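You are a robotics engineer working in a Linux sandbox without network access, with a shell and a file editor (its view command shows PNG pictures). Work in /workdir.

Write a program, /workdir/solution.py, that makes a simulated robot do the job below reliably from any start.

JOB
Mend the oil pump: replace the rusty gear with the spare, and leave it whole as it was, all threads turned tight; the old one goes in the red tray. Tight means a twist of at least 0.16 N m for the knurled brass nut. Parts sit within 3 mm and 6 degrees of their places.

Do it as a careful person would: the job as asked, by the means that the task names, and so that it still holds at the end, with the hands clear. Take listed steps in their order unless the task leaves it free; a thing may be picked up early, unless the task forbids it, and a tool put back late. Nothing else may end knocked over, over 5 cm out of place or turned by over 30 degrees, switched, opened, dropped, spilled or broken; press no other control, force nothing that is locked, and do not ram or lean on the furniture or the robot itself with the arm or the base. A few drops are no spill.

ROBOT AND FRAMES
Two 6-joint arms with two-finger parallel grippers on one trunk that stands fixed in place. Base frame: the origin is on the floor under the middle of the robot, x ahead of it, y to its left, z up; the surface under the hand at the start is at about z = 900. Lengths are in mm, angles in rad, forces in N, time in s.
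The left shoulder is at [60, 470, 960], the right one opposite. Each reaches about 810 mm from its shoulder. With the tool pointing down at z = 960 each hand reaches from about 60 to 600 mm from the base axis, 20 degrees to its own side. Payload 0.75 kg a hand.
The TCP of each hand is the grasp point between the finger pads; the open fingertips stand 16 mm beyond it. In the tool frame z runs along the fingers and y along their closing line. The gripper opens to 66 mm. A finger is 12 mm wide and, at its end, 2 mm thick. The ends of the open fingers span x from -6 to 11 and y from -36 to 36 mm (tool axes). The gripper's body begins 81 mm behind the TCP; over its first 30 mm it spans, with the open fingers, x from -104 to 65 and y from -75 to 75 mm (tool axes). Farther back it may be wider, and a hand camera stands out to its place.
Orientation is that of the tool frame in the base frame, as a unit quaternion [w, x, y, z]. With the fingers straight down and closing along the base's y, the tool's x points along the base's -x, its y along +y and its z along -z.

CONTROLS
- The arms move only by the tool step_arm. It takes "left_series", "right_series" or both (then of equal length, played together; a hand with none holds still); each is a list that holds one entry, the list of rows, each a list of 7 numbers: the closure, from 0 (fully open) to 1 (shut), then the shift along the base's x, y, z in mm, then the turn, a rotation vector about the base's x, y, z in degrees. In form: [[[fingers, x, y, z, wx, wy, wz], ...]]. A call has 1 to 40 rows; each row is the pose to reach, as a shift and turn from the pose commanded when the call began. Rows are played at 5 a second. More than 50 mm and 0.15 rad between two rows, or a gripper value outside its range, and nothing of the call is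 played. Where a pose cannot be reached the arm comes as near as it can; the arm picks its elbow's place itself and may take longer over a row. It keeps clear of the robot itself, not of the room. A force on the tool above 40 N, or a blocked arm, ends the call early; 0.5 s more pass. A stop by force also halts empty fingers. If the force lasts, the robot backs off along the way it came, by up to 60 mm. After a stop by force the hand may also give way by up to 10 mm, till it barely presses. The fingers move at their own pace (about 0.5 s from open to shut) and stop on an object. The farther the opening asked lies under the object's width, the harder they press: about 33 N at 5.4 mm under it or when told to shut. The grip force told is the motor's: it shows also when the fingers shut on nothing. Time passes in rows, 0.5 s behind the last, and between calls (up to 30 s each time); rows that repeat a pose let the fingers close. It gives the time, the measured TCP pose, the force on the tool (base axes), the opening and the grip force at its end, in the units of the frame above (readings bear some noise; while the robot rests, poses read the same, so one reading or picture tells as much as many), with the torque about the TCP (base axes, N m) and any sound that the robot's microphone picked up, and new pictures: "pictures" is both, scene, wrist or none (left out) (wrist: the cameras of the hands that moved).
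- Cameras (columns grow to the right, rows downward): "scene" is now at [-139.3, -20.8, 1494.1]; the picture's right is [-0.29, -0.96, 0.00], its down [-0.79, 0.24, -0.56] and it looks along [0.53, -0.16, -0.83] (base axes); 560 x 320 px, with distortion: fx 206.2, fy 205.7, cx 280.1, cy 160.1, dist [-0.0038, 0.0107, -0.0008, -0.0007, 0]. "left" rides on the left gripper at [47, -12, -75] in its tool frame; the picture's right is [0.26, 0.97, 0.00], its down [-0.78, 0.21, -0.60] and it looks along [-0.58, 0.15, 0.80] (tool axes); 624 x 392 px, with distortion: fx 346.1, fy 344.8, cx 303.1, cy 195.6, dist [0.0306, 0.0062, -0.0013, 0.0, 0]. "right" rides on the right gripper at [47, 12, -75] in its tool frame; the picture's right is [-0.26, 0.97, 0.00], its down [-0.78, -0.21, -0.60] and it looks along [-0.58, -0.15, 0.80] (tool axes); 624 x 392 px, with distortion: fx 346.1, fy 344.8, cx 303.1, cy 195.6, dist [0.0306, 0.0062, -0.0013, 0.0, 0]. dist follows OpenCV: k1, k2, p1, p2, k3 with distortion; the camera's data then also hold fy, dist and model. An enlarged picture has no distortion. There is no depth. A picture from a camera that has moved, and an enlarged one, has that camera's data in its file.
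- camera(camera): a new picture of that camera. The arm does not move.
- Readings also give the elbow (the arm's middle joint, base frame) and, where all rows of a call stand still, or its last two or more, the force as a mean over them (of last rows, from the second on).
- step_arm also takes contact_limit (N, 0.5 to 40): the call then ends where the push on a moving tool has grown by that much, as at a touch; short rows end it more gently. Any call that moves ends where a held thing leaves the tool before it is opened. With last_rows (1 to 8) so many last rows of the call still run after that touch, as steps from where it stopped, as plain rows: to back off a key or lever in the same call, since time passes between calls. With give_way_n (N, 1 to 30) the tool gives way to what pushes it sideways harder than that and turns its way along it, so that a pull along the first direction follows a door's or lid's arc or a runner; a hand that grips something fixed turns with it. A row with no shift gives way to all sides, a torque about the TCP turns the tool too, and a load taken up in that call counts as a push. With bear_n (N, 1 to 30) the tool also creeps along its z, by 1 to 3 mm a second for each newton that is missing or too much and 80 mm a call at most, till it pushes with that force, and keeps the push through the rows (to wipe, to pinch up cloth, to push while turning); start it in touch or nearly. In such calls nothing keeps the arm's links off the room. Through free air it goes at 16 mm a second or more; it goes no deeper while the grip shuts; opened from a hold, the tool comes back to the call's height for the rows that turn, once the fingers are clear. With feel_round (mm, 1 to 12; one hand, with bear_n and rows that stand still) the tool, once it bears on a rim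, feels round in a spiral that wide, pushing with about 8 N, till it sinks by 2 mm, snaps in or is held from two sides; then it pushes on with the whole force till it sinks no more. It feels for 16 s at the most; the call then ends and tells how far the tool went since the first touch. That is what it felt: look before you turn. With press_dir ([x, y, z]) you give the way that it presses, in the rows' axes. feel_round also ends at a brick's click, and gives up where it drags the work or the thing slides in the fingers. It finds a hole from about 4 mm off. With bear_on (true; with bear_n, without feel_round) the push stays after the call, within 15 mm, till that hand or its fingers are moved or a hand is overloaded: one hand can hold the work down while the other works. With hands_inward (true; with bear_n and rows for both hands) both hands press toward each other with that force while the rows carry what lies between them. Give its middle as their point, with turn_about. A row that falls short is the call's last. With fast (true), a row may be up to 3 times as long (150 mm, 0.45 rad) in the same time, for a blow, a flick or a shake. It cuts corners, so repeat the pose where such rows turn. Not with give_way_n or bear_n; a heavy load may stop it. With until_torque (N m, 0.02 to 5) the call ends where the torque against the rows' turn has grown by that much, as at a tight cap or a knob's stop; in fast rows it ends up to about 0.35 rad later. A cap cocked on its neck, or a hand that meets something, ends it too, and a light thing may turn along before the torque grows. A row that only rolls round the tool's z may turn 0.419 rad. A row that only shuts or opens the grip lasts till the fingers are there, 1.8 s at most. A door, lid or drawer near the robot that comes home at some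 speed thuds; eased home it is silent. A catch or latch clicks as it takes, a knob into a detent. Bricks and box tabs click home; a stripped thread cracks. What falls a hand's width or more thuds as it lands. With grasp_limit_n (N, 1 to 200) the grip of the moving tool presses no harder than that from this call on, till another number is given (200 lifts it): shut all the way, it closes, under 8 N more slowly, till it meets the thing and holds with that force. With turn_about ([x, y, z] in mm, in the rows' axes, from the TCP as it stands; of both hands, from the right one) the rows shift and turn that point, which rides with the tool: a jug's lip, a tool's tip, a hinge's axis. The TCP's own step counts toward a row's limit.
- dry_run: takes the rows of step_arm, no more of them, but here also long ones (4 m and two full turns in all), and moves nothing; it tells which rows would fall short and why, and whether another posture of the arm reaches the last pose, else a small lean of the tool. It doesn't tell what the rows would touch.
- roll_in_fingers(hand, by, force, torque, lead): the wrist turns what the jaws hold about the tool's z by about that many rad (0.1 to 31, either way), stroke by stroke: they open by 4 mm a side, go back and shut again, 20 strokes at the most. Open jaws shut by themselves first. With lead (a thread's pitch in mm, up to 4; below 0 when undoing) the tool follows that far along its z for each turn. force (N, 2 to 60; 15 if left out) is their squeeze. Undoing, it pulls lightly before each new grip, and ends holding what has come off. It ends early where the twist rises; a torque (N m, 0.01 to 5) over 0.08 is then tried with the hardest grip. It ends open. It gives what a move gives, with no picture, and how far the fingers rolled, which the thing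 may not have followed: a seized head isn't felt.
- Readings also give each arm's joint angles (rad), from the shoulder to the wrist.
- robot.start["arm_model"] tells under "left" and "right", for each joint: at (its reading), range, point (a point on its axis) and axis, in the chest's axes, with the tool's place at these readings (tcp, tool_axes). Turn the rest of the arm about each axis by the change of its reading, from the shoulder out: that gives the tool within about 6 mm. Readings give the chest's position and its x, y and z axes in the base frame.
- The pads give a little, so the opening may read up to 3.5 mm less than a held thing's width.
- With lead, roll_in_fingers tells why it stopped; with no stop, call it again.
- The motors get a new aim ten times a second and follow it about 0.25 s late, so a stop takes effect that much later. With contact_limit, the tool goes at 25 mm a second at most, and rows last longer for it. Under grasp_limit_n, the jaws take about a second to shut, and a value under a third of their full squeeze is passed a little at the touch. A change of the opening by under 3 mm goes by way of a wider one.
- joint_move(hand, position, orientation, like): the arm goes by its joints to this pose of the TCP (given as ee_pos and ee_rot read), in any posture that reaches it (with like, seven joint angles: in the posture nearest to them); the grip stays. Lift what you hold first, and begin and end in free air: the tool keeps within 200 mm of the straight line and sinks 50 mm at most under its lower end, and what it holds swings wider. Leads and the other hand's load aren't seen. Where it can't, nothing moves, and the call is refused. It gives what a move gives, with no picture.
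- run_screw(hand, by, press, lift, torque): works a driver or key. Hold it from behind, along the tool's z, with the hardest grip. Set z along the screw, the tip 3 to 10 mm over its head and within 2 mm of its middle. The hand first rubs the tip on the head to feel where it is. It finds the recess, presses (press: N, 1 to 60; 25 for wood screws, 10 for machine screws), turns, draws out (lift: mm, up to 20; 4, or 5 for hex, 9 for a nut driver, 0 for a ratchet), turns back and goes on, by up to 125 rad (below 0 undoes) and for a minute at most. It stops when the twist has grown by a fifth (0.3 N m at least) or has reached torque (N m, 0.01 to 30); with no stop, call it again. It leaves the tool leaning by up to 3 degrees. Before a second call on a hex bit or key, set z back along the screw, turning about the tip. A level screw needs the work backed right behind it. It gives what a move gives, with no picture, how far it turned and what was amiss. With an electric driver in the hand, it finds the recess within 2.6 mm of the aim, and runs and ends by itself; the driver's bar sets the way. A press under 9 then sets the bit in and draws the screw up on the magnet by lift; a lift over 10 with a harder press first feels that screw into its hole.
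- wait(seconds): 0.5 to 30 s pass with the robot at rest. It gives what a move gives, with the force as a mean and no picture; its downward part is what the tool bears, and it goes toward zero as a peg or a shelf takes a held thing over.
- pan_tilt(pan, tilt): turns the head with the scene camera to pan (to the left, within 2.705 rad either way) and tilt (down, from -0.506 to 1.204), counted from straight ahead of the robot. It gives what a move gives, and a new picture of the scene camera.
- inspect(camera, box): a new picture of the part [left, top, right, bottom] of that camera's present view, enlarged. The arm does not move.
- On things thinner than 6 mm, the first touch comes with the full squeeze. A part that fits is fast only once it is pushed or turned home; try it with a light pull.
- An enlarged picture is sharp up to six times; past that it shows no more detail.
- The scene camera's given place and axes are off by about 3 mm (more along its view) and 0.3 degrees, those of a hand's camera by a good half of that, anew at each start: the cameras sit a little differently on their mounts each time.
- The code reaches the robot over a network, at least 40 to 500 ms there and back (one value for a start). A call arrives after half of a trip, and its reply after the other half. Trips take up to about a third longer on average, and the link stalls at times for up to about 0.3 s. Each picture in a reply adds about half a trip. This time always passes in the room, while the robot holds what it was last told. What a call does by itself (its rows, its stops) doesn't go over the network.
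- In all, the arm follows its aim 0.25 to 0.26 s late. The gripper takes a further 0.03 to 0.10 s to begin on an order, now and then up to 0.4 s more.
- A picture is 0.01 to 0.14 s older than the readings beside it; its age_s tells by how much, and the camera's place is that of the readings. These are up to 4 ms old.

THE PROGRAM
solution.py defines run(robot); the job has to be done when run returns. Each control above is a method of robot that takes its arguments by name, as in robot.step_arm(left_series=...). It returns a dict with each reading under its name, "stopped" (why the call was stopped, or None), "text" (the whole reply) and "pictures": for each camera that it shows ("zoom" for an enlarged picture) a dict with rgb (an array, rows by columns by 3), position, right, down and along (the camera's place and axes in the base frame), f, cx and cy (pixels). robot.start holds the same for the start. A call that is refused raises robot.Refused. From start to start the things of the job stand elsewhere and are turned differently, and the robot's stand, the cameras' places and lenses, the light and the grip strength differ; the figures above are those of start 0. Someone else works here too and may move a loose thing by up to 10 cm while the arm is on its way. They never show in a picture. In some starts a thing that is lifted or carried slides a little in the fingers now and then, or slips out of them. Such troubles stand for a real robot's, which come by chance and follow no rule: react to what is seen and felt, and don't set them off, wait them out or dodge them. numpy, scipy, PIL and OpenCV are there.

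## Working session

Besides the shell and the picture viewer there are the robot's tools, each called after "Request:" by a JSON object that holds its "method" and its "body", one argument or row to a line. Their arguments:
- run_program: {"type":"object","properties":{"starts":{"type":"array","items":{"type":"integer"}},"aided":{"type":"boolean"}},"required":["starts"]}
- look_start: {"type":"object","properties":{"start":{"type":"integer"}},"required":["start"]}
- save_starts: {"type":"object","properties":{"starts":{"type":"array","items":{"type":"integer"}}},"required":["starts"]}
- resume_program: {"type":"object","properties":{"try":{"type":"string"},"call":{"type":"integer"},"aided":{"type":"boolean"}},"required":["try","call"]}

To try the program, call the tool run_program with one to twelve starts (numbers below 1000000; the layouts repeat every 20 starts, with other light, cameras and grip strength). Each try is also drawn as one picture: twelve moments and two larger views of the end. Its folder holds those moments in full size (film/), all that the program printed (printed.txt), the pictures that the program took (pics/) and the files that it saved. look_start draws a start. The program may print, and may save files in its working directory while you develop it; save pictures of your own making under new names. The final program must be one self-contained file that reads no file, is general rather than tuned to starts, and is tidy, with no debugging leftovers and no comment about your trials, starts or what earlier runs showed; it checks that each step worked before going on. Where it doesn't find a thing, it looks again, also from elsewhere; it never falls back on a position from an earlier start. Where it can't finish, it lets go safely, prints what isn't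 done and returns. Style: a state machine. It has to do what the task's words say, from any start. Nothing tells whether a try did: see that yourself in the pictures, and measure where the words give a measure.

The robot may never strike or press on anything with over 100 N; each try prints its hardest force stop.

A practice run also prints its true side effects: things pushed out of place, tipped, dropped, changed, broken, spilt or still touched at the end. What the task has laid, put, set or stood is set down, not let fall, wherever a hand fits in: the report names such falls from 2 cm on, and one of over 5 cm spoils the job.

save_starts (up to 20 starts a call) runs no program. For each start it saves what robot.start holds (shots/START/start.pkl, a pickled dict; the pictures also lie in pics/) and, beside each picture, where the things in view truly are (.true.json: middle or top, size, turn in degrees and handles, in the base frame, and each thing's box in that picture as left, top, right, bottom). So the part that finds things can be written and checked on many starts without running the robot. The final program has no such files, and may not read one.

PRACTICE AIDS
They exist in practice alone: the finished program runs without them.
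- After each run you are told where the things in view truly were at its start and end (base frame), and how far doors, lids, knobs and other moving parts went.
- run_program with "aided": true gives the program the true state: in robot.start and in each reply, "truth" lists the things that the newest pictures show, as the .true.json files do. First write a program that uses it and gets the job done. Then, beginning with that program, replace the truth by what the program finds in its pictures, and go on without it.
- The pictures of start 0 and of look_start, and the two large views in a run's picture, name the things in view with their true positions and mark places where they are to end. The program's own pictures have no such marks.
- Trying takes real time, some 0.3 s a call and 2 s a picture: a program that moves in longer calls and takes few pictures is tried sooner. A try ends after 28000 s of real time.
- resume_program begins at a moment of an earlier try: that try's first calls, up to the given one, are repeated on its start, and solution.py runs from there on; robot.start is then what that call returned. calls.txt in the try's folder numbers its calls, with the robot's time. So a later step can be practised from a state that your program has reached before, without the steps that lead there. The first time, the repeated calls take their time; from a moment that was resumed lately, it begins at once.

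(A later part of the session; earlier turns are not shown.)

```bash
cd /workdir; cat src/e_arm.py src/f_bench.py
```

```text
WANDER = np.diag(np.r_[np.radians([0.06, 0.07, 0.1, 0.12, 0.12, 0.15]), 0.2, 0.2, 0] ** 2)    # of an arm's errors, from move to move
SHAKE = np.array([1.5, 1.2, -1.25, 2, 1.7, 1.7])      # of each joint, in units of its friction


class Arm:
    """One soft arm. All poses are true poses in the world. The motors' readings are off by errors, an offset of each
    joint and a shift of the whole arm, which a Kalman filter learns from what the hand's camera shows.
    Commands carry extra for the joints' sag and friction."""

    def __init__(self, robot, side):
        self.robot, self.side = robot, side
        self.chain = Chain(robot.start, side)
        self.bias = np.zeros(6)         # learnt extra for each joint
        self.opening = 66.0
        self.forget()
        self.note(robot.start)
        self.resync()
        view = View(robot.start["pictures"][side])
        self.mount, self.calibration = inv(self.read) @ view.T, Fit(pose())
        self.calibrate(view)

    def calibrate(self, view):
        """Finds the camera's true place on the hand from where its picture shows the fingers."""
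        view.T = self.mount
        fit = locate(view, finger_edges(self.width), [pose(Z * z) for z in (-4, -2, 0, 2, 4)], 22, spread(3, 0.1), keep=5)
        if fit.holds(120, 0.5) and fit.merit > self.calibration.merit:
            self.mount, self.calibration = inv(fit.T) @ self.mount, fit

    def note(self, reply):
        s = self.side
        self.read = pose(reply[s + "_ee_pos"], from_quaternion(reply[s + "_ee_rot"]))
        self.q = self.chain.inverse(self.read, np.array(reply[s + "_joint angles"])[JOINTS])
        self.width, self.squeeze = reply[s + "_gripper_width"], reply[s + "_gripper_force"]
        self.force, self.torque = np.array(reply[s + "_wrist_force"]), np.array(reply[s + "_torque"])

    def resync(self):
        """Takes the measured pose for the commanded one, where that is not known: at the start and after a stop."""
        self.command, self.goal, self.slide = self.read, self.q, np.zeros(6)
        self.in_step = False

    def get_in_step(self):
        """In free air: gives the arm one absolute command, from which all further rows count."""
        if not self.in_step:
            command = self.command_for(self.goal, np.zeros(6))
            self.note(self.robot.joint_move(hand=self.side, position=command[:3, 3].tolist(), orientation=to_quaternion(command[:3, :3]),
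                                            like=np.insert(self.goal, 2, 0).tolist()))
            self.command, self.in_step = command, True

    def forget(self):
        """Starts the filter from what is known without a look: the errors turn the tool more than they shift it."""
        self.errors, self.doubt = np.zeros(9), np.diag([(1.5 * DEG) ** 2] * 6 + [0] * 3)
        q = self.joints_for(pose(self.chain.shoulder + 450 * X, attitude(0)))
        self.weigh_in(self.sensitivity(q)[:3], np.zeros(3), 4.0 ** 2 * np.eye(3))
        self.doubt[6:, 6:] = np.diag([3.0, 3.0, 1.0]) ** 2

    def sensitivity(self, q):
        return np.c_[self.chain.forward(q + self.errors[:6])[1], np.eye(6, 3)]

    def weigh_in(self, H, miss, noise, gate=math.inf):
        """One step of the filter. A miss that is far larger than expected widens the doubt first; past the gate
        it is not believed. Tells whether it is."""
        surprise = miss @ np.linalg.solve(H @ self.doubt @ H.T + noise, miss)
        self.surprise = surprise  #dev
        if surprise > gate:
            return False
        self.doubt = self.doubt + WANDER * np.clip(surprise / 8 - 2, 0, 50)
        gain = self.doubt @ H.T @ np.linalg.inv(H @ self.doubt @ H.T + noise)
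        self.errors, self.doubt = self.errors + gain @ miss, self.doubt - gain @ H @ self.doubt
        return True

    def learn(self, view, fit, T, leeway, gate=math.inf):
        """The view shows at fit.T a thing that should be at T, to within the covariance leeway. Corrects the errors
        and the view's pose, and tells whether that is believed."""
        H = carry(fit.T[:3, 3] - self.pose[:3, 3]) @ self.sensitivity(self.q)
        believed = self.weigh_in(H, difference(T, fit.T), 4 * np.linalg.inv(fit.information + spread(50, 30)) + leeway, gate)
        view.T = self.pose @ self.mount
        return believed

    def pose_at(self, q):
        return shifted(self.chain.forward(q + self.errors[:6])[0], self.errors[6:])

    def joints_for(self, T, near=None):
        mirror = np.sign(self.chain.axes[0, 2])
        near = [mirror * self.radial(T), 0.3, 0.9, 0, 1.8, -mirror * self.roll(T)] if near is None else near + self.errors[:6]
        return self.chain.inverse(shifted(T, -self.errors[6:]), near) - self.errors[:6]

    @property
    def pose(self):
        return self.pose_at(self.q)

    @property
    def target(self):
        return self.pose_at(self.goal)

    def radial(self, T):
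        return heading(T[..., :3, 3] - self.chain.shoulder)

    def roll(self, T):
        """The bearing of the tool at T, less its slant and counted from the direction in which the arm reaches out."""
        x, z = T[..., :3, 0], T[..., :3, 2]
        return wrap(heading(-x * (1 - z[..., 2:]) - z * x[..., 2:]) - self.radial(T))

    def stretch(self, T):
        """The distance from the shoulder to the wrist with the tool at T."""
        return np.linalg.norm(T[..., :3, 3] - WRIST * T[..., :3, 2] - self.chain.shoulder - self.errors[6:], axis=-1)

    def reaches(self, T, slack=0.0):
        if not 220 < self.stretch(T) <= REACH + slack:
            return False
        q = self.joints_for(T)
        return q[4] > 0.35 and np.all(q > self.chain.range[:, 0] + 0.06) and np.all(q < self.chain.range[:, 1] - 0.06)

    def leant_into_reach(self, T):
        axis = np.cross(level(self.radial(T)), Z)
        for lean in np.arange(0, 50) * DEG:
            leant = turned_about(T, T[:3, 3], turn(axis * lean))
            if self.stretch(leant) <= REACH + SLACK:
                break
        return leant

    def command_for(self, q, slide):
        """The command that holds the joints at q against their sag, and pulls them on against
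        their friction in the directions that slide gives."""
        out = np.linalg.norm((self.chain.forward(q)[2] - self.chain.shoulder)[:, :2], axis=1)
        sag = np.array([0, 0.039 * out[4], 0.028 * (out[4] - out[2]), 0, 0, 0]) * 1e-3
        friction = np.array([2.5, 0.026 * out[4], 8.5, 3, 4, 3.5]) * 1e-3
        return self.chain.forward(q - sag + friction * slide + self.bias)[0]

    def commands(self, poses):
        """The commands that lead the tool through the poses."""
        out = []
        for T in poses:
            q = self.joints_for(T, self.goal)
            self.slide = np.clip(self.slide + (q - self.goal) / 0.002, -0.8, 0.8)
            self.goal = q
            out.append(self.command_for(q, self.slide))
        return out

    def play(self, commands, **options):
        """Plays the commands in turn, with steps between those that lie too far apart for one row."""
        most, path = (0.44 if options.get("fast") else 0.145), []
        for T in commands:
            path += self.line(T, 48, path[-1] if path else self.command, most)
        for first in range(0, len(path), 40):
            steps = [difference(T, self.command) for T in path[first:first + 40]]
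            rows = [[1 - self.opening / 66, *map(float, d[:3]), *map(float, np.degrees(d[3:]))] for d in steps]
            reply = self.robot.step_arm(**{self.side + "_series": [rows]}, **options)
            self.note(reply)
            self.command = path[first + len(rows) - 1]
            if reply["stopped"]:
                self.resync()
                raise Setback(f"the {self.side} arm stopped: {reply['stopped']}")

    def line(self, T, step, start=None, most_turn=0.12):
        start = self.target if start is None else start
        d = difference(T, start)
        rows = int(max(np.linalg.norm(d[:3]) / step, np.linalg.norm(d[3:]) / most_turn)) + 1
        return [moved(start, d * (k + 1) / rows) for k in range(rows)]

    def move(self, T, step=15.0):
        self.play(self.commands(self.line(T, step)))

    def error(self, T, point=(0, 0, 0)):
        """How far a point that rides with the tool is from where it would be with the tool at T."""
        return apply(T, point) - apply(self.pose, point)

    def settle(self, T, across=1.0, along=2.0, point=(0, 0, 0)):
        """Brings the tool to T, to within so many mm across and along the vertical if it can. It comes down the last bit
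        in a dying shake of all joints, after which friction holds none of them back, and then creeps to its height."""
        for _ in range(4):
            commands = self.commands(self.line(shifted(T, Z * 5), 12.0))
            for k, size in enumerate([*np.linspace(1.8, 0.5, 8), 0]):
                self.goal = self.joints_for(shifted(T, Z * max(0, 5 - 1.25 * k)), self.goal)
                commands.append(self.command_for(self.goal, SHAKE * size * (-1) ** k))
            self.slide = np.zeros(6)
            self.play(commands)
            miss = self.error(T, point)
            log("      settle", miss, np.degrees(difference(T, self.pose)[3:]), "bias", self.bias * 1e3)  #dev
            if flat(miss) < across and abs(miss[2]) < along + 1.5 * (self.stretch(T) > 540):
                break
            self.bias = np.clip(self.bias + 0.6 * (self.goal - self.q), -0.02, 0.02)
        for _ in range(5):
            if abs(miss[2]) < along:
                break
            self.play(self.commands([shifted(self.target, Z * np.clip(miss[2] / 2, -3, 3))]))
            miss = self.error(T, point)
            log("      creep", miss)  #dev

    def probe(self, mm, firmly=7.0):
        """Goes up or down by so many mm in small steps. Tells whether something resists before that: a stiff
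        posture shows this in the force, a soft one in staying behind for longer than friction alone can hold it."""
        stalls = 0
        for T in self.line(shifted(self.target, Z * mm), 2.5):
            before = self.pose[2, 3]
            self.play(self.commands([T]))
            gone, lag, push = np.sign(mm) * np.array([self.pose[2, 3] - before, self.error(T)[2], -self.force[2]])
            log(f"      probe {self.pose[2, 3]:.1f} gone {gone:.1f} lag {lag:.1f} push {push:.1f}", self.error(T)[:2])  #dev
            stalls = stalls + 1 if gone < 1.2 else 0
            if push > 1.6 * firmly or (stalls > 2 and lag + push / 3 > firmly):
                return True
        return False

    def relax(self):
        """Stops pressing on what the tool has met."""
        self.goal, self.slide = self.q, np.zeros(6)
        self.play([self.command_for(self.goal, self.slide)])

    def fingers(self, opening, squeeze=200):
        self.opening = float(np.clip(opening, 0, 66))
        self.play([self.command], grasp_limit_n=squeeze)

    def look(self):
        view = View(self.robot.camera(camera=self.side)["pictures"][self.side])
        if not self.calibration.support:
            self.calibrate(view)
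        view.T = self.pose @ self.mount
        mask = np.zeros(view.hidden.shape, np.uint8)
        for solid in finger_bulk(self.pose, self.width):
            cv2.fillConvexPoly(mask, cv2.convexHull(view.project(solid.corners).astype(np.int32)), 1)
        view.hidden = cv2.dilate(mask, np.ones((7, 7), np.uint8)) > 0
        return view


# ---------------------------------------------------------------- what is where

class Place(Enum):
    UNKNOWN = auto()
    LOOSE = auto()
    HAND = auto()
    PUMP = auto()
    TRAY = auto()


class Thing:
    def __init__(self, name, kind, seat=None):
        self.name, self.kind, self.place = name, kind, Place.UNKNOWN
        self.seat = seat        # its pose in the pump's frame, when it is fitted
        self.T = None           # where it was last known to be
        self.tight = False
        self.counted = True     # whether a nut's rise on its stud is known from its turns

    @property
    def middle(self):
        return apply(self.T, self.kind.middle)


class Bench:
    """The things of the job and those that stand in its way, and how to find them in pictures."""

    def __init__(self, robot):
        self.robot = robot
        self.pump, self.tray = Thing("pump", PUMP), Thing("red tray", TRAY)
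        self.leaflet, self.block = Thing("leaflet", LEAFLET), Thing("block", BLOCK)
        self.cover = Thing("cover", COVER, pose(Z * FACE))
        self.rusty, self.spare = (Thing(name, kind, pose([*IDLER, GEAR_SEAT])) for name, kind in (("rusty gear", RUSTY), ("spare", SPARE)))
        self.nuts = [Thing(f"nut {k + 1}", NUT, pose([*at, COVER_TOP])) for k, at in enumerate(STUDS)]
        self.things = [self.pump, self.tray, self.leaflet, self.block, self.cover, self.rusty, self.spare, *self.nuts]
        self.scene = self.ground = self.edge = None
        self.blocked = []       # spots at which something unseen was met

    def seat(self, thing, rise=0.0):
        return shifted(self.pump.T @ thing.seat, Z * rise)

    def rise(self, thing):
        return thing.T[2, 3] - self.seat(thing)[2, 3]

    def solids(self, *but):
        return [solid for thing in self.things if thing not in but and thing.place not in (Place.UNKNOWN, Place.HAND)
                for solid in placed(thing.kind.bulk, thing.T)]

    def pump_edges(self, but=None):
        """The pump as it now stands, in its own frame, and the things that this takes in."""
        fitted = [t for t in (self.cover, *self.nuts) if t.place is Place.PUMP and t is not but]
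        shape = BODY + ([] if self.cover.place is Place.PUMP or but is self.cover else OPEN_FACE)
        for thing in fitted:
            shape = shape + placed(thing.kind.shape, inv(self.pump.T) @ thing.T)
        return shape, [self.pump, *fitted]

    def floor_under(self, point, solids):
        top = np.array([*point[:2], BENCH + 60])
        return top[2] - 60 * min([1, *(solid.entry(top, np.array([-60 * Z]))[0] for solid in solids)])

    def settled(self, thing, T):
        """The pose nearest to T in which a thing rests on what is under it."""
        solids = self.solids(thing) if thing.kind.grips else []
        if tilt_of(T) < 9 * DEG:
            return upright(T, self.floor_under(T[:3, 3], solids))
        corners = apply(T, thing.kind.corners)
        lowest = corners[corners[:, 2].argmin()]
        return shifted(T, Z * (self.floor_under(lowest, solids) - lowest[2]))

    def identify(self, view, thing, point, mm, loose):
        """Tries a thing, in each way that it can rest, within so many mm of where the view shows a point.
        Loose tells how far off the view's own pose may be, in mm and degrees."""
        kind, eye = thing.kind, view.T[:3, 3]
        shape, things = self.pump_edges() if thing is self.pump and thing.T is not None else (kind.shape, [thing])
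        others, supports = self.solids(*things), []
        for z in BENCH + np.array([0, 4, 11, 18, FACE, COVER_TOP]):
            under = eye + (point - eye) * (z + kind.middle[2] - eye[2]) / (point[2] - eye[2])
            if z == BENCH or (kind.grips and abs(self.floor_under(under, others) - z) < 2):
                supports.append([*under[:2], z])
        pixels = min(mm * view.f[0] / math.dist(eye, point), 60)
        best = Fit(None)
        for tilts, give in (([0], 0), (kind.tilts, 8)):
            turns = [turn(level(toward) * tilt) @ turn(Z * spin) for tilt in tilts for spin in kind.spins
                     for toward in np.arange(0, 360, 30 if 0 < tilt < math.pi else 360) * DEG]
            if turns and best.share < 0.65:
                prior = spread((15, 15, loose[0] + give / 4), (loose[1] + give, loose[1] + give, 12))
                guesses = [kind.resting(np.array(support), R) for support in supports for R in turns]
                fit = locate(view, shape, guesses, pixels, prior, others, 4 + give // 2, on_level=True)
                fit = either_way(view, shape, fit, prior, others)
                best = best_of([best, fit]) if kind.is_marked(view, fit.T, others) else best
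        log(f"    identify {thing.name} at {point.round()}: {best.support:.0f} {best.share:.2f}", apply(best.T, kind.middle) if best.support else "", round(tilt_of(best.T) / DEG) if best.support else "")  #dev
        return best

    def search(self, view, thing, close_up, loose, patches=5):
        """Looks for a thing where the view has patches of its tint, and for the open pump, which is as dark as the bench,
        round where it was; close_up(point) gives a view of each place."""
        kind, near = thing.kind, None if thing.T is None else thing.middle
        twins = [t.middle for t in self.things if t is not thing and t.kind.bulk is kind.bulk and t.place not in (Place.UNKNOWN, Place.HAND)]
        points, fits = Map(view, BENCH + kind.middle[2]).blobs(kind.tint, kind.radius, self.solids(thing), near)[:patches], []
        if thing is self.pump and near is not None and self.cover.place is not Place.PUMP:
            points = [near, *circle(75, near[2], near, 6)]
        for point in points:
            fit = self.identify(close_up(point), thing, point, 12 + 0.6 * kind.radius, loose)
            if (fit.holds(20, 0.45) or fit.holds(70, 0.38)) and all(math.dist(apply(fit.T, kind.middle), twin) > kind.radius for twin in twins):
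                fits.append(fit)
                if fit.share > 0.6:
                    break
        if fits:
            self.found(thing, max(fits, key=lambda fit: fit.share).T)
        return bool(fits)

    def found(self, thing, T):
        """Notes a thing's pose, and from that its place."""
        if tilt_of(T) < 5 * DEG:
            T = turned_about(T, apply(T, thing.kind.middle), turn_onto(T[:3, 2], Z))
        if not thing.kind.grips:
            T = upright(T, BENCH)
        if thing is self.pump:
            T = self.follow_pump(T)
        thing.T, thing.place = T, Place.LOOSE
        if thing.seat is not None and self.sits(thing):
            play = np.array([1, 1, 0]) * (thing is self.cover)
            off = np.clip(T[:3, 3] - self.seat(thing)[:3, 3], -play, play + Z * THREAD * (thing.kind is NUT))
            thing.T, thing.place = pose(self.seat(thing)[:3, 3] + off, upright(T, 0)[:3, :3]), Place.PUMP
        elif thing is self.rusty and self.tray.place is Place.LOOSE:
            if np.all(np.abs(apply(inv(self.tray.T), thing.middle)) < (58, 44, 34)):
                thing.place = Place.TRAY

    def follow_pump(self, T):
        """Takes the fitted things along with the pump to the pose T, and returns that. When it is first found, it is whole.
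        Later it may be open and look the same both ways round; then it is taken to be the way it was."""
        if self.pump.T is None:
            for thing in (self.cover, self.rusty, *self.nuts):
                thing.T, thing.place = T @ thing.seat, Place.PUMP
            return T
        if T[:3, 0] @ self.pump.T[:3, 0] < 0:
            T = spun(T, math.pi)
        for thing in self.things:
            if thing.place is Place.PUMP:
                thing.T = T @ inv(self.pump.T) @ thing.T
        return T

    def sits(self, thing):
        off = difference(thing.T, self.seat(thing))
        turned = thing is self.cover and abs(off[5]) > 4 * DEG
        return flat(off) < 3 and flat(off[3:]) < 6 * DEG and not turned and -7 < off[2] < (THREAD + 5 if thing.kind is NUT else 4)

    def over_pump(self, point):
        return bool(np.all(np.abs(apply(inv(self.pump.T), point)[:2]) < (95, 70)))

    def face(self, pan=0.0, tilt=0.85):
        self.scene = View(self.robot.pan_tilt(pan=pan, tilt=tilt)["pictures"]["scene"])

    def enlarged(self, point, zoom):
        half = np.array([self.scene.width, self.scene.height]) / zoom / 2
        middle = np.clip(self.scene.project(point), half, [self.scene.width, self.scene.height] - half)
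        box = [int(round(v)) for v in (*(middle - half), *(middle + half))]
        return View(self.robot.inspect(camera="scene", box=box)["pictures"]["zoom"])

    def scan(self, thing):
        """Looks for a thing with the head's camera, as it now faces."""
        zoom = min(6.0, 300 / thing.kind.radius)
        return self.search(self.scene, thing, lambda point: self.enlarged(point, zoom), (1.0, 0.5))

    def chart(self):
        """Notes the bench's front edge and where it is cluttered."""
        self.ground = Map(self.scene, BENCH)
        self.edge = self.ground.brink(self.pump.T[:3, 3])

    def inset(self, points):
        """How far points lie in from the bench's front edge."""
        return (points - self.edge[0]) @ self.edge[1]

    def spots(self, thing, wish):
        """Free spots for a thing on the bench and, for a gear, on the block round its hole.
        Those come first for which wish(points) is least."""
        radius, solids = thing.kind.radius, self.solids(thing)
        window = np.ones((2 * int(radius / Map.CELL) + 1,) * 2, np.uint8)
        clutter = cv2.dilate(self.ground.roughness() + ~self.ground.shown, window)[::4, ::4].ravel()
        points = self.ground.points[::4, ::4].reshape(-1, 3)
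        if thing.kind.bulk is GEAR_BULK and self.block.place is Place.LOOSE:
            points, clutter = np.r_[points, apply(self.block.T, circle(29, 18, n=12))], np.r_[clutter, np.full(12, 0.4)]
        inset = self.inset(points)
        cost = wish(points) + 150 * clutter + 2 * np.maximum(0, 70 - inset)
        room = cylinder(radius + 8 * (thing.kind is NUT), 0, 20)
        for k in np.argsort(cost):
            if radius + 15 < inset[k] < 240 and all(flat(points[k] - spot) > radius + 40 for spot in self.blocked):
                here = room.at(pose(points[k]))
                if all(here.gap(solid) > 11 for solid in solids if solid.corners[:, 2].max() > points[k, 2] + 1):
                    yield points[k]

    def rests(self, thing, points, tilts):
        """The goals of a thing that is to be let go at one of the points, tilted by so many degrees. Of the ways
        to turn it about its own axis, they take that which keeps the fingers steepest."""
        kind, solids = thing.kind, self.solids(thing)

        def roomy(T):
            return self.inset(apply(T, kind.corners)).min() > 12 and all(kind.bulk[0].at(T).gap(solid) > 15 for solid in solids)

        def goals(grip):
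            R = attitude(0) @ grip.held[:3, :3]
            hinge = level(heading(R[:, 2]) + math.pi / 2)
            turns = [turn(Z * yaw * DEG) @ turn(hinge * (tilt * DEG - tilt_in(grip))) @ R for tilt in tilts for yaw in range(0, 360, 15)]
            poses = [kind.resting(point, R) for point in points for R in turns]
            return list(filter(roomy, poses)) if kind is COVER else poses

        return goals
```

```bash
cd /workdir; cat src/c_parts.py src/d_kin.py; cat lg.sh; cat build.py; cat ex/full.py; cat ex/drops2.py
```

```text
# ---------------------------------------------------------------- the parts, each in its own frame (mm)

STUDS = [(-52, -36), (52, 36), (52, -36), (-52, 36)]     # crosswise
DRIVER, IDLER = (-18, 0), (18, 0)
GEAR_SEAT = 17.0         # heights over the bench: a gear's foot in its bore,
FACE = 46.0              # the body's joint face,
COVER_TOP = 53.0         # the nuts' seat,
STUD_TOP = 64.0
SHAFT_TOP = 88.0
TEETH_FOOT = 10.5        # over a gear's foot
TOOTH = 30 * DEG
PITCH = 1.25
THREAD = 8.0             # a nut's rise from its seat to where it runs off the thread


def circle(r, z, at=(0, 0), n=24):
    a = np.arange(n) * 2 * math.pi / n
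    return np.c_[at[0] + r * np.cos(a), at[1] + r * np.sin(a), np.full(n, float(z))]


def rounded(half_x, half_y, r, z, n=5):
    corners = []
    for k, (sx, sy) in enumerate(((1, 1), (-1, 1), (-1, -1), (1, -1))):
        a = (k + np.linspace(0, 1, n + 1)) * math.pi / 2
        corners.append(np.c_[sx * (half_x - r) + r * np.cos(a), sy * (half_y - r) + r * np.sin(a), np.full(n + 1, float(z))])
    return np.vstack(corners)


def cylinder(r, z0, z1, cue=None, at=(0, 0)):
    return Solid(np.r_[circle(r, z0, at), circle(r, z1, at)], cue)


def slab(half_x, half_y, r, z0, z1, cue=None):
    return Solid(np.r_[rounded(half_x, half_y, r, z0), rounded(half_x, half_y, r, z1)], cue)


def box(xs, ys, zs, cue=None):
    return Solid(list(itertools.product(xs, ys, zs)), cue)


def teeth(channel):
    profile = np.array([[13.7, -2.25], [14.7, -2.25], [18, -1.9], [20.5, -0.7], [20.5, 0.7], [18, 1.9], [14.7, 2.25], [13.7, 2.25]])
    low, high = (np.c_[profile, np.full(len(profile), z)] for z in (TEETH_FOOT, 28.4))
    tooth = [Solid(np.r_[low[1:-1], high[1:-1]], (channel, 1, 0.5)), Line(high[1:-1], (channel, 1, 1), closed=False),
             Line(low[1:-1], (channel, 1, 1), -Z, closed=False)]
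    return [piece for k in range(12) for piece in placed(tooth, spun(pose(), k * TOOTH))]


def gear_shape(channel):
    return teeth(channel) + [cylinder(14.9, TEETH_FOOT, 28.4), cylinder(6.9, 1, TEETH_FOOT, (channel, 1, 0.5)),
                             Solid(np.r_[circle(6.9, 28.4), circle(6.9, 46.2), circle(5.4, 48)], (BRIGHT, 0, 1)),
                             Line(circle(5.4, 48), (BRIGHT, 0, 0.5))]


def cover_shape():
    return [Solid(np.r_[rounded(65, 49, 13, 0.6), rounded(65, 49, 13, 6), rounded(64, 48, 12, 7)], (BRIGHT, 1, 1)),
            slab(31.9, 13.5, 13.4, 7, 18.9), Line(rounded(31.9, 13.45, 13.35, 18.9), (BRIGHT, 1, 0.5)),
            cylinder(11.2, 18.9, 21.5, None, IDLER), Line(circle(11.2, 21.5, IDLER), (BRIGHT, 1, 1)),
            Line(circle(7.85, 18.9, DRIVER), (BRIGHT, -1, 1)), *(Line(circle(4.9, 7, at), (BRIGHT, -1, 0.5)) for at in STUDS)]


def body_shape():
    shape = [slab(94.85, 69.85, 1, 0, 10.9), Line(rounded(94.85, 69.85, 1, 10.9), (BRIGHT, 0, 0.5)),
             slab(64.75, 48.65, 12.2, 10.9, 45, (WARM, -1, 1)), cylinder(6.8, FACE, SHAFT_TOP - 1, (BRIGHT, 0, 0.4), DRIVER)]
    for s in (-1, 1):
        shape += [box((55 * s, 87.6 * s), (-13.4, 13.4), (10.9, 19.1), (WARM, -1, 1)),
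                  cylinder(6.2, 19.1, 24.8, (WARM, 1, 0.4), (s * 77, 0)),
                  Solid(np.r_[circle(9.4, s * 51, (0, 28.7)), circle(9.4, s * 59.7, (0, 28.7))][:, [0, 2, 1]], (WARM, 1, 0.4))]
    return shape + [Solid(np.r_[circle(3.9, FACE, at), circle(3.9, STUD_TOP - 1.2, at), circle(2.9, STUD_TOP - 0.2, at)], (BRIGHT, 0, 1))
                    for at in STUDS]


def open_face():
    a = np.linspace(-1, 1, 30) * (math.pi - math.acos(18 / 21.6))
    return [Line(rounded(65, 49, 13, FACE), (BRIGHT, 0, 1)),
            *(Line(np.c_[s * (18 + 21.6 * np.cos(a)), 21.6 * np.sin(a), np.full(len(a), FACE)], (BRIGHT, -1, 1),
                   closed=False, inside=(s * 18, 0, FACE)) for s in (1, -1))]


# held: the thing's pose in the tool frame; the fingers come with that opening, and shut to between least and most
Grip = namedtuple("Grip", "held least most opening lean")


def grips(point, width, leans, azimuths=(0,), aside=2.0):
    """Ways to take a thing at a point on its axis, with the fingers leant against that axis by so many degrees."""
    return [Grip(pose((aside if lean == 0 else 2.5 if lean > 0 else 3.5, 0, 7.6 + min(2.4, 4.8 * abs(math.sin(lean * DEG)))))
                 @ inv(pose(point, attitude(azimuth * DEG, lean * DEG))), width - 5, width + 2, width + 15, lean)
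            for lean in leans for azimuth in azimuths]


def rough_grips(bulk, point):
    """Shallow grips that close on a thing obliquely or end to end, with little room to spare. They only serve
    to get it out of a corner."""
    corners, found = np.vstack([solid.corners for solid in bulk]) - point, []
    for oblique, lean in itertools.product(range(-90, 91, 30), range(-180, 180, 30)):
        R = turn(X * oblique * DEG) @ attitude(0, lean * DEG)
        low, high = (f(corners @ R[:, 1]) for f in (np.min, np.max))
        if abs(oblique) < 90 or lean == 90:
            found.append(Grip(pose((3, 0, 11)) @ inv(pose(point + R[:, 1] * (low + high) / 2, R)), 8, high - low + 3, high - low + 8, 0))
    return found


def tilt_in(grip):
    """The angle between a held thing's axis and the fingers."""
    return angle_between(grip.held[:3, 2], -Z)


class Kind:
    """What is known of one sort of thing: its edges (shape), the room it takes (bulk), its tint, the spins about
    its axis that look different and those that leave it the same (symmetry), the tilts at which it can rest,
    its grips and rough grips, how far it must be drawn straight up to be clear of its seat, and the marks among
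    its edges that tell it from things of the same outline."""

    def __init__(self, shape, bulk, tint, radius, spins, symmetry=(0,), tilts=(), grips=(), rough=(), draw=0, marks=slice(0)):
        self.shape, self.marks, self.bulk, self.tint, self.radius = shape, shape[marks], bulk, np.array(tint), radius
        self.spins, self.symmetry, self.tilts = (np.radians(list(a)) for a in (spins, symmetry, tilts))
        self.grips, self.rough, self.draw = grips, rough, draw
        self.corners = np.vstack([solid.corners for solid in bulk])
        self.middle = (self.corners.min(0) + self.corners.max(0)) / 2

    def resting(self, point, R=np.eye(3)):
        """The pose, turned by R, in which it rests on a level surface with its middle over that point."""
        return pose([*(point - R @ self.middle)[:2], point[2] - (self.corners @ R[2]).min()], R)

    def alike(self, T):
        return [spun(T, angle) for angle in self.symmetry]

    def is_marked(self, view, T, others):
        return not self.marks or refine(view, self.marks, T, spread(0.3, 0.3), others, (2,)).holds(6, 0.3)


NUT_BULK = [cylinder(10.8, 6.8, 18.4, (WARM, 1, 1)), cylinder(7.3, 0, 6.8, (WARM, 1, 0.7))]
NUT_GRIPS = grips((0, 0, 12.6), 21.6, range(-114, 115, 6), aside=0) + grips((0, 0, 7), 21.6, range(120, 241, 6))
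NUT = Kind(NUT_BULK + [Line(circle(4.13, 18.4), (BRIGHT, -1, 1)), Line(circle(4.13, 0), (BRIGHT, -1, 1), -Z)], NUT_BULK,
           (0.065, 0.15, 0.1), 12, [0], range(0, 360, 15), (90, 180), NUT_GRIPS, rough_grips(NUT_BULK, Z * 10.5), 15)
GEAR_BULK = [cylinder(20.5, TEETH_FOOT, 28.4), cylinder(6.9, 0, 48)]
GEAR_GRIPS = grips((0, 0, 41), 13.8, range(-72, 73, 8)) + grips((0, 0, 19.5), 41, range(70, 291, 10))
SPARE, RUSTY = (Kind(gear_shape(channel), GEAR_BULK, tint, 22, (0, 10, 20), range(0, 360, 30), (40, 90, 124, 180),
                     GEAR_GRIPS, rough_grips(GEAR_BULK, Z * 19.5), 33)
                for channel, tint in ((BRIGHT, (-0.015, 0, 0.13)), (ORANGE, (0.17, 0.11, 0.08))))
COVER = Kind(cover_shape(), [slab(65, 49, 13, 0, 7), slab(32, 13.5, 13, 7, 21.5)], (-0.02, -0.02, 0.19), 52,
             range(0, 360, 15), tilts=(10, 24), grips=grips((-4, 0, 18), 27, range(-30, 31, 6), (180, 0)), draw=47, marks=slice(3, 6))
BODY, OPEN_FACE = body_shape(), open_face()
DRIVER_TEETH = [piece for piece in teeth(BRIGHT) if isinstance(piece, Line)]
PUMP = Kind(BODY + placed(COVER.shape, pose(Z * FACE)) + [p for at in STUDS for p in placed(NUT.shape, pose([*at, COVER_TOP]))],
            [slab(95, 70, 1, 0, 11), slab(65, 49, 12, 11, FACE - 1.5), box((-88, 88), (-14, 14), (11, 19)), box((-10, 10), (-60, 60), (19, 38)),
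             *(cylinder(6.3, 19, 25, None, (x, 0)) for x in (-77, 77)),
             cylinder(7, FACE, SHAFT_TOP, None, DRIVER), *(cylinder(4, FACE, STUD_TOP, None, at) for at in STUDS)],
            COVER.tint, 60, range(0, 360, 12))
TRAY = Kind([Solid(np.r_[rounded(69.3, 54, 11, 0), rounded(70.6, 55.6, 11, 29.5)], (WARM, 1, 1)),
             Line(rounded(67.4, 52.4, 8, 29.5), (BRIGHT, 0, 0.3))],
            [box((-70, 70), (-55, 55), (0, 4)), *(box((s * 63, s * 71), (-56, 56), (0, 30)) for s in (1, -1)),
             *(box((-71, 71), (s * 48, s * 56), (0, 30)) for s in (1, -1))], (0.37, 0.01, 0.11), 60, range(0, 180, 12))
BLOCK = Kind([slab(50, 50, 4.5, 0, 18, (WARM, 1, 1)), Line(circle(7.2, 18), (BRIGHT, -1, 1))], [slab(50, 50, 4.5, 0, 18)],
             (0.04, 0.09, 0.18), 52, range(0, 90, 10))
LEAFLET = Kind([Line([[-211, -99, 0], [211, -99, 0], [211, 53, 263], [-211, 53, 263]], (BRIGHT, 1, 1), (0, -0.87, 0.5))],
               [Solid([[x, y, z] for x in (-222, 222) for y, z in ((-110, 0), (48, 274), (108, 0))])],
               (-0.01, 0, 0.21), 170, range(-170, 0, 8))


# ---------------------------------------------------------------- the gripper, in the tool frame

def both_fingers(points, opening):
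    """Points of a finger, with y counted outward from its pad, on either side."""
    return [(np.array(points, float) + Y * opening / 2) * [1, side, 1] for side in (1, -1)]


def finger_edges(opening):
    corners = [[17.9, 5.8, -35], [8.35, 0, 16], [-1.3, -0.2, 15.3], [-19.2, 4.7, -35], [8.3, 1.8, 16], [18.6, 24.1, -35]]
    return [Line(points, (BRIGHT, 0, weight), -Z, False, (far + ridge) / 2)
            for near, tip, heel, far, back, ridge in both_fingers(corners, opening)
            for points, weight in (([tip, heel, far], 1), ([back, ridge], 1), ([tip, near], 0.5))]


FINGER = [[8.5, 0, 16], [-1.5, 0, 16], [8.5, 2, 16], [-1.5, 2, 16], [20, 5, -45], [-23, 4, -45], [21, 29, -45], [-23, 29, -45]]
FINGER_ROOT = [[32, -1.5, -47], [35, 40, -47], [-30, -1.5, -47], [-30, 40, -47], [-30, -1.5, -70], [25, -1.5, -70], [-30, 40, -70]]
FINGER_BULK = [[Solid(points) for points in both_fingers(part, 0)] for part in (FINGER, FINGER_ROOT)]
HAND_BULK = [Solid([[x, s * y, z] for x, y in ((65, 40), (35, 75), (-35, 75), (-104, 45)) for s in (1, -1) for z in (-81, -125)]),
             box((33, 62), (-27, 27), (-81, -62)), cylinder(55, -240, -125)]


def finger_bulk(T, opening):
    return [solid.at(T @ pose(Y * side * opening / 2)) for pair in FINGER_BULK for solid, side in zip(pair, (1, -1))]


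def gripper_bulk(T, opening):
    return placed(HAND_BULK, T) + finger_bulk(T, opening)


# ---------------------------------------------------------------- the arms

JOINTS = [0, 1, 3, 4, 5, 6]      # the third reading is no joint
WRIST = 200.0                    # from the wrist's centre to the TCP
REACH = 593.0                    # the farthest that the wrist is taken from the shoulder
SLACK = 6.0                      # and how much farther, where a thing turns out to need it


def from_quaternion(q):
    return Rotation.from_quat([q[1], q[2], q[3], q[0]]).as_matrix()


def to_quaternion(R):
    x, y, z, w = Rotation.from_matrix(R).as_quat()
    return [float(w), float(x), float(y), float(z)]


class Chain:
    """Forward and inverse kinematics of one arm, from the model that the robot gives."""

    def __init__(self, start, hand):
        model, chest = start["arm_model"][hand], np.array(start["chest position"], float)
        self.at = np.array(model["at"])[JOINTS]
        self.points = np.array(model["point"])[JOINTS] + chest
        self.axes = np.array([unit(axis) for axis in np.array(model["axis"])[JOINTS]])
        self.range = np.array(model["range"])[JOINTS]
        self.tool = pose(model["tcp"] + chest, Rotation.from_matrix(np.array(model["tool_axes"]).T).as_matrix())
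        self.shoulder = self.points[1]

    def forward(self, q):
        """The tool's pose, its Jacobian, and a point on each joint's axis."""
        T, axes, points = np.eye(4), np.zeros((6, 3)), np.zeros((6, 3))
        for i in range(6):
            axes[i], points[i] = T[:3, :3] @ self.axes[i], T[:3, :3] @ self.points[i] + T[:3, 3]
            R = turn(self.axes[i] * (q[i] - self.at[i]))
            T = T @ pose(self.points[i] - R @ self.points[i], R)
        T = T @ self.tool
        return T, np.vstack([np.cross(axes, T[:3, 3] - points).T, axes.T]), points

    def inverse(self, T, q):
        q = np.array(q, float)
        for _ in range(40):
            here, J, _ = self.forward(q)
            step = np.linalg.lstsq(J, difference(T, here), rcond=None)[0]
            q += step * min(1, 0.3 / (np.abs(step).max() + 1e-12))
            q[2] = max(q[2], 0.03)
            if np.abs(step).max() < 1e-5:
                break
        return q
#!/bin/bash
# lg.sh run from to [exclude regex]
awk -v a=$2 -v b=$3 '$1>=a && $1<=b' /workdir/runs/$1/log.txt | grep -Ev "${4:-  T |travel}" | sed -E 's/ +/ /g; s/\[ /[/g; s/ \]/]/g; s/ bias.*//; s/([0-9]\.[0-9])[0-9]/\1/g' | cut -c1-${W:-150}
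import sys,glob
# build.py [experiment file]: without one, the final program
parts=[open(f).read() for f in sorted(glob.glob('/workdir/src/[a-z]_*.py'))]
src=''.join(parts)
if len(sys.argv)==1: src=''.join(l for l in src.splitlines(True) if '#dev' not in l)
if len(sys.argv)>1:
    src+='\n'+open('/workdir/logw.py').read()+'\nnp.set_printoptions(precision=2,suppress=True,linewidth=200)\n'+open(sys.argv[1]).read()+'''
def run(robot):
    robot=Logged(robot)
    try: main(robot)
    finally: robot.save()
'''
open('/workdir/solution.py','w').write(src); compile(src,'s','exec')
def main(robot):
    Job(robot).run()
# whole job, with the fingers opened on purpose at random moments with a load, to exercise the recovery
import sys as _sys
def main(robot):
    rng=np.random.default_rng(int(abs(sum(robot.start['left_ee_pos'])*1000+robot.start['pictures']['scene']['position'][0]*100))); left=[2]; seen=set()
    play=Arm.play
    def dropping(self,commands,**k):
        th=self.load; names=[]; f=_sys._getframe(1)
        while f and len(names)<4: names.append(f.f_code.co_name); f=f.f_back
        w={'travel':1,'lift':2,'move':1,'settle':.25,'probe':1.}
        w=max([w.get(n,0) for n in names[:2]]) if 'comes_along' not in names else 0
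        if th and left[0] and th.name not in seen and rng.random()<w*len(commands)*(0.0022 if th.kind is NUT else 0.005):
            j=int(rng.integers(0,len(commands)))+1; play(self,commands[:j],**k); left[0]-=1; seen.add(th.name)
            log('!! TEST RELEASE',th.name,names,(self.pose@self.grip.held)[:3,3]); self.opening=min(66,self.width+10); play(self,[self.command]*2,grasp_limit_n=200)
            self.resync(); raise Setback('test release')
        play(self,commands,**k)
    Arm.play=dropping
    Job(robot).run()
```

```bash
cd /workdir; python build.py; grep -n "STATE\|^[0-9]* *==" runs/020_start47/log.txt | head -40; W=130 ./lg.sh 020_start47 1180 1420 | head -150
```

```text
1180 1999.0 regrip [2.8 2.1 1.7] rise 4.8
1181 2001.6 settle [3.2 1.9 3.6] [0.7 -0.7 -0.1]
1182 2004.2 settle [2.5 0.8 4.8] [0.6 -0.5 0.1]
1183 2006.8 settle [2.0 0.9 8.9] [0.9 -1.1 -0.2]
1184 2009.4 settle [0.6 0.6 6.5] [0.4 -0.4 0.3]
1185 2010.2 creep [1.9 1.2 -3.0]
1186 2011.0 creep [1.8 1.5 -3.7]
1187 2011.8 creep [2.4 1.9 5.6]
1188 2012.7 creep [2.9 2.0 3.4]
1189 2013.5 creep [2. 1.3 -1.8]
1191 2015.2 screw rise 4.8 twist -0.0 rolled 1.6 [0.4 2.1 -1.7] [16.7 13.4 4.3] 21.0
1192 2017.1 screw rise 4.5 twist 0.0 rolled 1.5 [2.0 0.6 -1.8] [-6.2 -8.4 0.1] 20.9
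1194 2021.0 regrip [3.1 1.0 -2.6] rise 4.6
1195 2023.7 settle [0.3 1.5 2.8] [0.2 -0.3 -0.0]
1196 2026.2 settle [3.1 2.3 1.4] [0.3 -0.4 -0.1]
1197 2029.0 settle [3.4 2.8 7.9] [0.7 -1.0 0.0]
1198 2031.5 settle [3.4 2.4 1.3] [0.4 -0.6 -0.1]
1200 2034.5 screw rise 4.3 twist 0.0 rolled 4.1 [3.7 0.9 1.5] [-13.2 -14.9 0.6] 20.7
1202 2038.4 regrip [2.0 3.6 2.4] rise 4.3
1203 2041.0 settle [2.1 1.4 4.1] [0.7 -0.7 0.1]
1204 2043.6 settle [1.3 1.4 8.0] [0.7 -0.7 -0.0]
1205 2046.2 settle [1.6 1.5 2.1] [0.5 -0.5 -0.0]
1206 2048.8 settle [1.2 1.1 2.5] [0.4 -0.2 0.2]
1207 2049.6 creep [1.4 0.4 0.7]
1209 2052.6 screw rise 4.0 twist -0.0 rolled 1.7 [1.4 0.5 0.7] [-9.8 -11.8 0.2] 20.0
1211 2056.6 regrip [1.1 1.8 0.1] rise 4.0
1212 2059.2 settle [0.0 0.0 -3.6] [-0.1 0.1 0.2]
1213 2061.8 settle [0.7 1.6 7.9] [0.4 -0.5 -0.0]
1214 2064.5 settle [2.4 2.5 7.2] [0.8 -0.9 -0.0]
1215 2067.1 settle [2.2 1.1 4.0] [0.5 -0.6 0.1]
1216 2067.9 creep [2.3 0.4 -0.3]
1218 2070.9 screw rise 3.7 twist -0.0 rolled 1.0 [1.5 0.3 -1.6] [-8.5 -10.7 0.6] 20.3
1220 2075.0 regrip [1.9 1.1 1.6] rise 3.8
1221 2077.6 settle [1.5 0.2 1.1] [0.3 -0.5 -0.1]
1222 2080.2 settle [0.8 1.0 6.6] [0.1 -0.4 -0.1]
1223 2082.8 settle [1.1 1.0 3.4] [0.5 -0.4 0.0]
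1224 2085.4 settle [1.1 0.6 -0.0] [0.0 -0.0 -0.1]
1226 2088.4 screw rise 3.5 twist -0.0 rolled 1.3 [1.3 0.1 -0.0] [-10.5 -12.5 0.] 20.7
1228 2092.2 regrip [1.4 3.0 -1.1] rise 3.5
1229 2094.8 settle [2.0 0.9 3.9] [0.2 -0.4 0.0]
1230 2097.4 settle [2.3 2.1 3.6] [0.7 -0.7 -0.0]
1231 2100.0 settle [0.9 1.9 7.4] [0.7 -0.6 -0.1]
1232 2102.6 settle [2.1 0.6 6.0] [0.6 -0.3 0.0]
1233 2103.5 creep [2.8 1.0 0.5]
1235 2106.5 screw rise 3.2 twist 0.0 rolled 1.9 [2.2 0.6 -0.9] [-10.2 -12.5 0.4] 21.1
1237 2110.6 regrip [2.7 2.5 -0.1] rise 3.2
1238 2113.3 settle [3.2 2.3 6.6] [0.5 -0.9 0.]
1239 2115.9 settle [2.4 2.4 3.8] [0.6 -0.7 0.1]
1240 2118.5 settle [2.9 2.6 5.7] [0.8 -0.9 0.0]
1241 2121.1 settle [1.4 2.2 1.3] [0.5 -0.5 -0.3]
1243 2124.2 screw rise 2.9 twist -0.0 rolled 2.2 [1.8 0.3 1.3] [-12.4 -15.6 0.] 20.2
1245 2128.0 regrip [0.4 1.8 2.2] rise 3.0
1247 2131.1 screw rise 2.7 twist -0.0 rolled 1.6 [1.1 0.3 1.5] [-12. -13.1 0.8] 20.1
1249 2135.0 regrip [0.4 1.4 2.3] rise 2.7
1251 2138.0 screw rise 2.4 twist -0.0 rolled 2.0 [1.2 0.5 2.2] [-9.5 -12.8 -0.1] 20.2
1253 2142.4 regrip [0.5 1.9 1.1] rise 2.4
1254 2145.0 settle [1.2 1.6 6.3] [0.2 -0.6 0.2]
1255 2147.6 settle [1.2 2.2 6.4] [0.4 -0.5 0.4]
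1256 2150.2 settle [3.5 1.0 5.7] [0.9 -0.9 -0.1]
1257 2152.8 settle [2.5 0.8 4.5] [0.4 -0.5 -0.0]
1258 2153.6 creep [2.9 0.9 2.4]
1259 2154.4 creep [2.9 0.9 2.4]
1260 2155.2 creep [3.1 1.2 2.4]
1261 2155.9 creep [3.3 1.3 2.4]
1262 2156.8 creep [2.7 1.6 -2.4]
1264 2159.7 screw rise 2.1 twist -0.0 rolled 1.2 [1.8 0.3 -2.0] [-10. -11.4 -0.1] 20.0
1266 2163.7 regrip [0.0 3.4 0.8] rise 2.2
1267 2166.2 settle [-0.1 3.0 6.2] [0.7 -0.7 0.1]
1268 2168.8 settle [1.8 1.1 4.6] [0.5 -0.4 0.1]
1269 2171.5 settle [1.9 3.2 1.5] [0.3 -0.4 -0.3]
1270 2174.1 settle [2.2 2.4 5.9] [0.6 -0.6 -0.0]
1271 2174.8 creep [2.6 2.6 2.0]
1272 2175.6 creep [2.4 2.5 -0.2]
1274 2178.6 screw rise 1.9 twist -0.0 rolled 2.8 [2.9 0.6 -0.1] [-10.1 -12.6 -1.4] 20.9
1276 2182.8 regrip [3.5 1.9 1.9] rise 1.9
1277 2185.4 settle [2.5 0.1 6.0] [0.7 -0.6 -0.0]
1278 2188.1 settle [1.2 2.0 5.7] [0.6 -0.7 0.1]
1279 2190.9 settle [2.1 0.8 1.8] [0.2 -0.3 -0.2]
1280 2193.5 settle [2.5 1.8 5.0] [0.7 -0.9 0.0]
1281 2194.3 creep [2.1 1.2 3.9]
1282 2195.1 creep [2.3 1.4 2.5]
1283 2195.9 creep [2.0 1.5 0.0]
1285 2197.7 screw rise 1.8 twist -0.0 rolled 2.5 [0.6 2.8 -0.9] [13.5 11. 5.5] 21.0
1286 2199.4 screw rise 1.6 twist -0.0 rolled 2.5 [2.8 0.6 -0.8] [-11.1 -13.4 0.5] 21.0
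1288 2203.5 regrip [1.4 1.8 1.2] rise 1.6
1289 2206.1 settle [1.0 0.9 2.6] [0.3 -0.1 0.0]
1290 2206.9 creep [1.5 1.2 -3.2]
1291 2207.7 creep [1.8 1.3 -0.2]
1293 2211.0 screw rise 1.3 twist 0.0 rolled 2.2 [2.3 0.4 -0.0] [-9.9 -12.5 0.4] 20.3
1295 2215.1 regrip [2.0 1.8 0.3] rise 1.4
1296 2217.6 settle [2.0 0.6 5.3] [0.3 -0.3 0.1]
1297 2220.2 settle [1.8 4.2 4.5] [0.8 -0.9 -0.0]
1298 2222.9 settle [2.5 1.0 5.0] [0.6 -0.8 -0.2]
1299 2225.5 settle [0.6 -0.0 5.1] [0.4 -0.3 0.2]
1300 2226.3 creep [1.7 0.6 0.5]
1302 2228.9 screw rise 1.2 twist -0.0 rolled 1.2 [0.8 0.7 0.3] [-8.2 -9.9 -0.6] 20.2
1303 2229.9 screw rise 1.1 twist -0.0 rolled 1.2 [1.0 0.5 0.2] [-8.7 -11.6 0.1] 20.2
1304 2230.7 screw rise 1.1 twist -0.0 rolled 1.3 [1.1 0.4 0.2] [-10.1 -11.7 0.3] 20.2
1306 2235.2 regrip [0.9 2.9 -0.6] rise 1.1
1307 2237.8 settle [1.0 2.2 -2.2] [0.1 0. -0.1]
1308 2240.4 settle [1.0 0.8 5.1] [0.2 -0.3 0.2]
1309 2243.0 settle [4.3 1.6 4.0] [0.8 -0.8 -0.1]
1310 2245.6 settle [1.2 0.7 4.2] [0.4 -0.6 -0.1]
1311 2246.4 creep [1.2 0.8 4.1]
1312 2247.2 creep [1.0 0.7 2.8]
1313 2247.9 creep [1.3 1.0 2.3]
1314 2248.7 creep [1.2 1.0 0.6]
1316 2250.7 screw rise 1.0 twist -0.0 rolled 1.6 [0.8 1.4 0.1] [12.9 10.8 6.] 20.3
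1317 2251.7 screw rise 0.9 twist -0.0 rolled 1.8 [1.2 1.2 0.4] [10.8 9.9 5.9] 20.3
1318 2252.9 screw rise 0.9 twist -0.0 rolled 2.0 [1.7 1.0 0.3] [-12.3 -13.8 0.6] 20.2
1319 2253.8 screw rise 0.8 twist -0.0 rolled 2.0 [1.8 0.6 0.3] [-11.1 -12.5 0.9] 20.2
1321 2258.1 regrip [0.5 2.2 0.1] rise 0.9
1322 2260.7 settle [-0.1 1.1 0.4] [0.1 -0.0 -0.0]
1324 2262.7 screw rise 0.7 twist 0.0 rolled 1.6 [0.5 1.2 0.7] [11.2 10.5 6.6] 20.3
1325 2263.7 screw rise 0.7 twist -0.0 rolled 1.6 [1.1 0.9 0.7] [10.6 10. 6.8] 20.3
1326 2264.6 screw rise 0.6 twist -0.0 rolled 1.5 [1.2 0.6 0.4] [-6.8 -9.3 -0.4] 20.3
1327 2265.9 screw rise 0.5 twist 0.0 rolled 1.6 [1.4 0.3 0.4] [-9.5 -10.6 0.3] 20.1
1329 2269.5 regrip [1.6 2.2 -1.8] rise 0.6
1330 2272.1 settle [1.3 2.3 3.9] [0.5 -0.4 0.1]
1331 2274.7 settle [0.0 2.1 -2.5] [0.1 -0.0 0.1]
1332 2277.3 settle [0.7 0.5 4.3] [0.1 -0.4 -0.1]
1333 2279.9 settle [1.2 0.5 3.9] [0.3 -0.4 -0.1]
1334 2280.7 creep [1.1 0.5 -1.5]
1336 2282.7 screw rise 0.5 twist 0.2 rolled 0.3 [0.8 0.5 -1.3] [13.8 12.3 6.6] 20.3
1337 2283.8 again 0.2
1341 2288.1 anchor 233 0.6 s12 saw [1.3 0.1 -0.8 0.0 0.5 -0.3] took [0.2 0.0 -0.6 0.1 0.1 0.0]
1341 2288.1 gauge nut 4 60 0.8 [-0.4 -0. 0.4 -0.1 -0.2 -1.6]
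1341 2288.1 == TIGHTEN nut 1 cpu 95
1341 2288.1 right sweep lean 0 range 5.7
1344 2292.9 anchor 259 0.6 s6 saw [1.4 0.5 -0.6 -0.6 0.3 -0.3] took [0.6 -0.4 -0.5 -0.1 -0.0 -0.1]
1344 2292.9 gauge nut 1 55 0.8 [0.2 -0.0 -0.9 -0.1 0.0 3.4]
1346 2294.7 anchor 302 0.6 s2 saw [0.0 -0.0 0.5 -0. 0.1 0.0] took [-0.0 -0.0 0.2 0.0 0.0 0.0]
1347 2297.7 settle [5.1 -1.0 -0.8] [0.1 -0.0 0.2]
1348 2300.3 settle [2.2 0.5 -1.3] [-0.0 0.1 0.1]
1349 2302.9 settle [-0.8 1.3 3.6] [0.2 -0.3 -0.2]
1350 2305.5 settle [-0.7 0.5 -0.9] [0.0 -0.0 0.0]
1352 2309.4 regrip [0.2 1.4 1.9] rise 0.0
1354 2311.3 screw rise -0.0 twist 0.2 rolled 0.2 [0.1 0.2 1.8] [3.4 5.3 -0.5] 20.2
1355 2312.1 screw rise -0.1 twist 0.3 rolled 0.2 [0.1 0.1 1.7] [3.6 2.6 0.3] 20.3
1356 2313.2 again 0.2
1360 2318.4 anchor 259 0.6 s7 saw [0.7 1.0 -0.7 -0.4 0.3 -0.1] took [0.0 0.0 -0.2 -0.0 0.0 0.]
1360 2318.4 gauge nut 1 58 0.8 [0.3 -0.3 -1.5 0.0 0.0 -1.1]
1360 2318.4 == TIGHTEN nut 2 cpu 97
1360 2318.4 right sweep lean 6 range 2.6
1363 2326.9 anchor 200 0.6 s3 saw [-0.1 1.1 0.3 -0.2 -0.3 -0.0] took [0.1 0.6 0.0 0.0 -0.0 -0.0]
1363 2326.9 gauge nut 2 57 0.8 [0.2 0.0 0.1 0.1 -0.0 -5.5]
1365 2328.8 anchor 269 0.6 s5 saw [-0.1 0.0 0.9 -0.3 -0.0 -0.1] took [-0.0 -0.0 0.3 -0.0 -0.0 -0.0]
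1366 2331.8 settle [4.5 1.0 0.2] [0.0 -0.2 0.2]
1367 2334.4 settle [2.5 2.2 3.0] [0.4 -0.3 0.3]
1368 2337.0 settle [3.4 0.8 2.3] [0.5 -0.6 -0.2]
```

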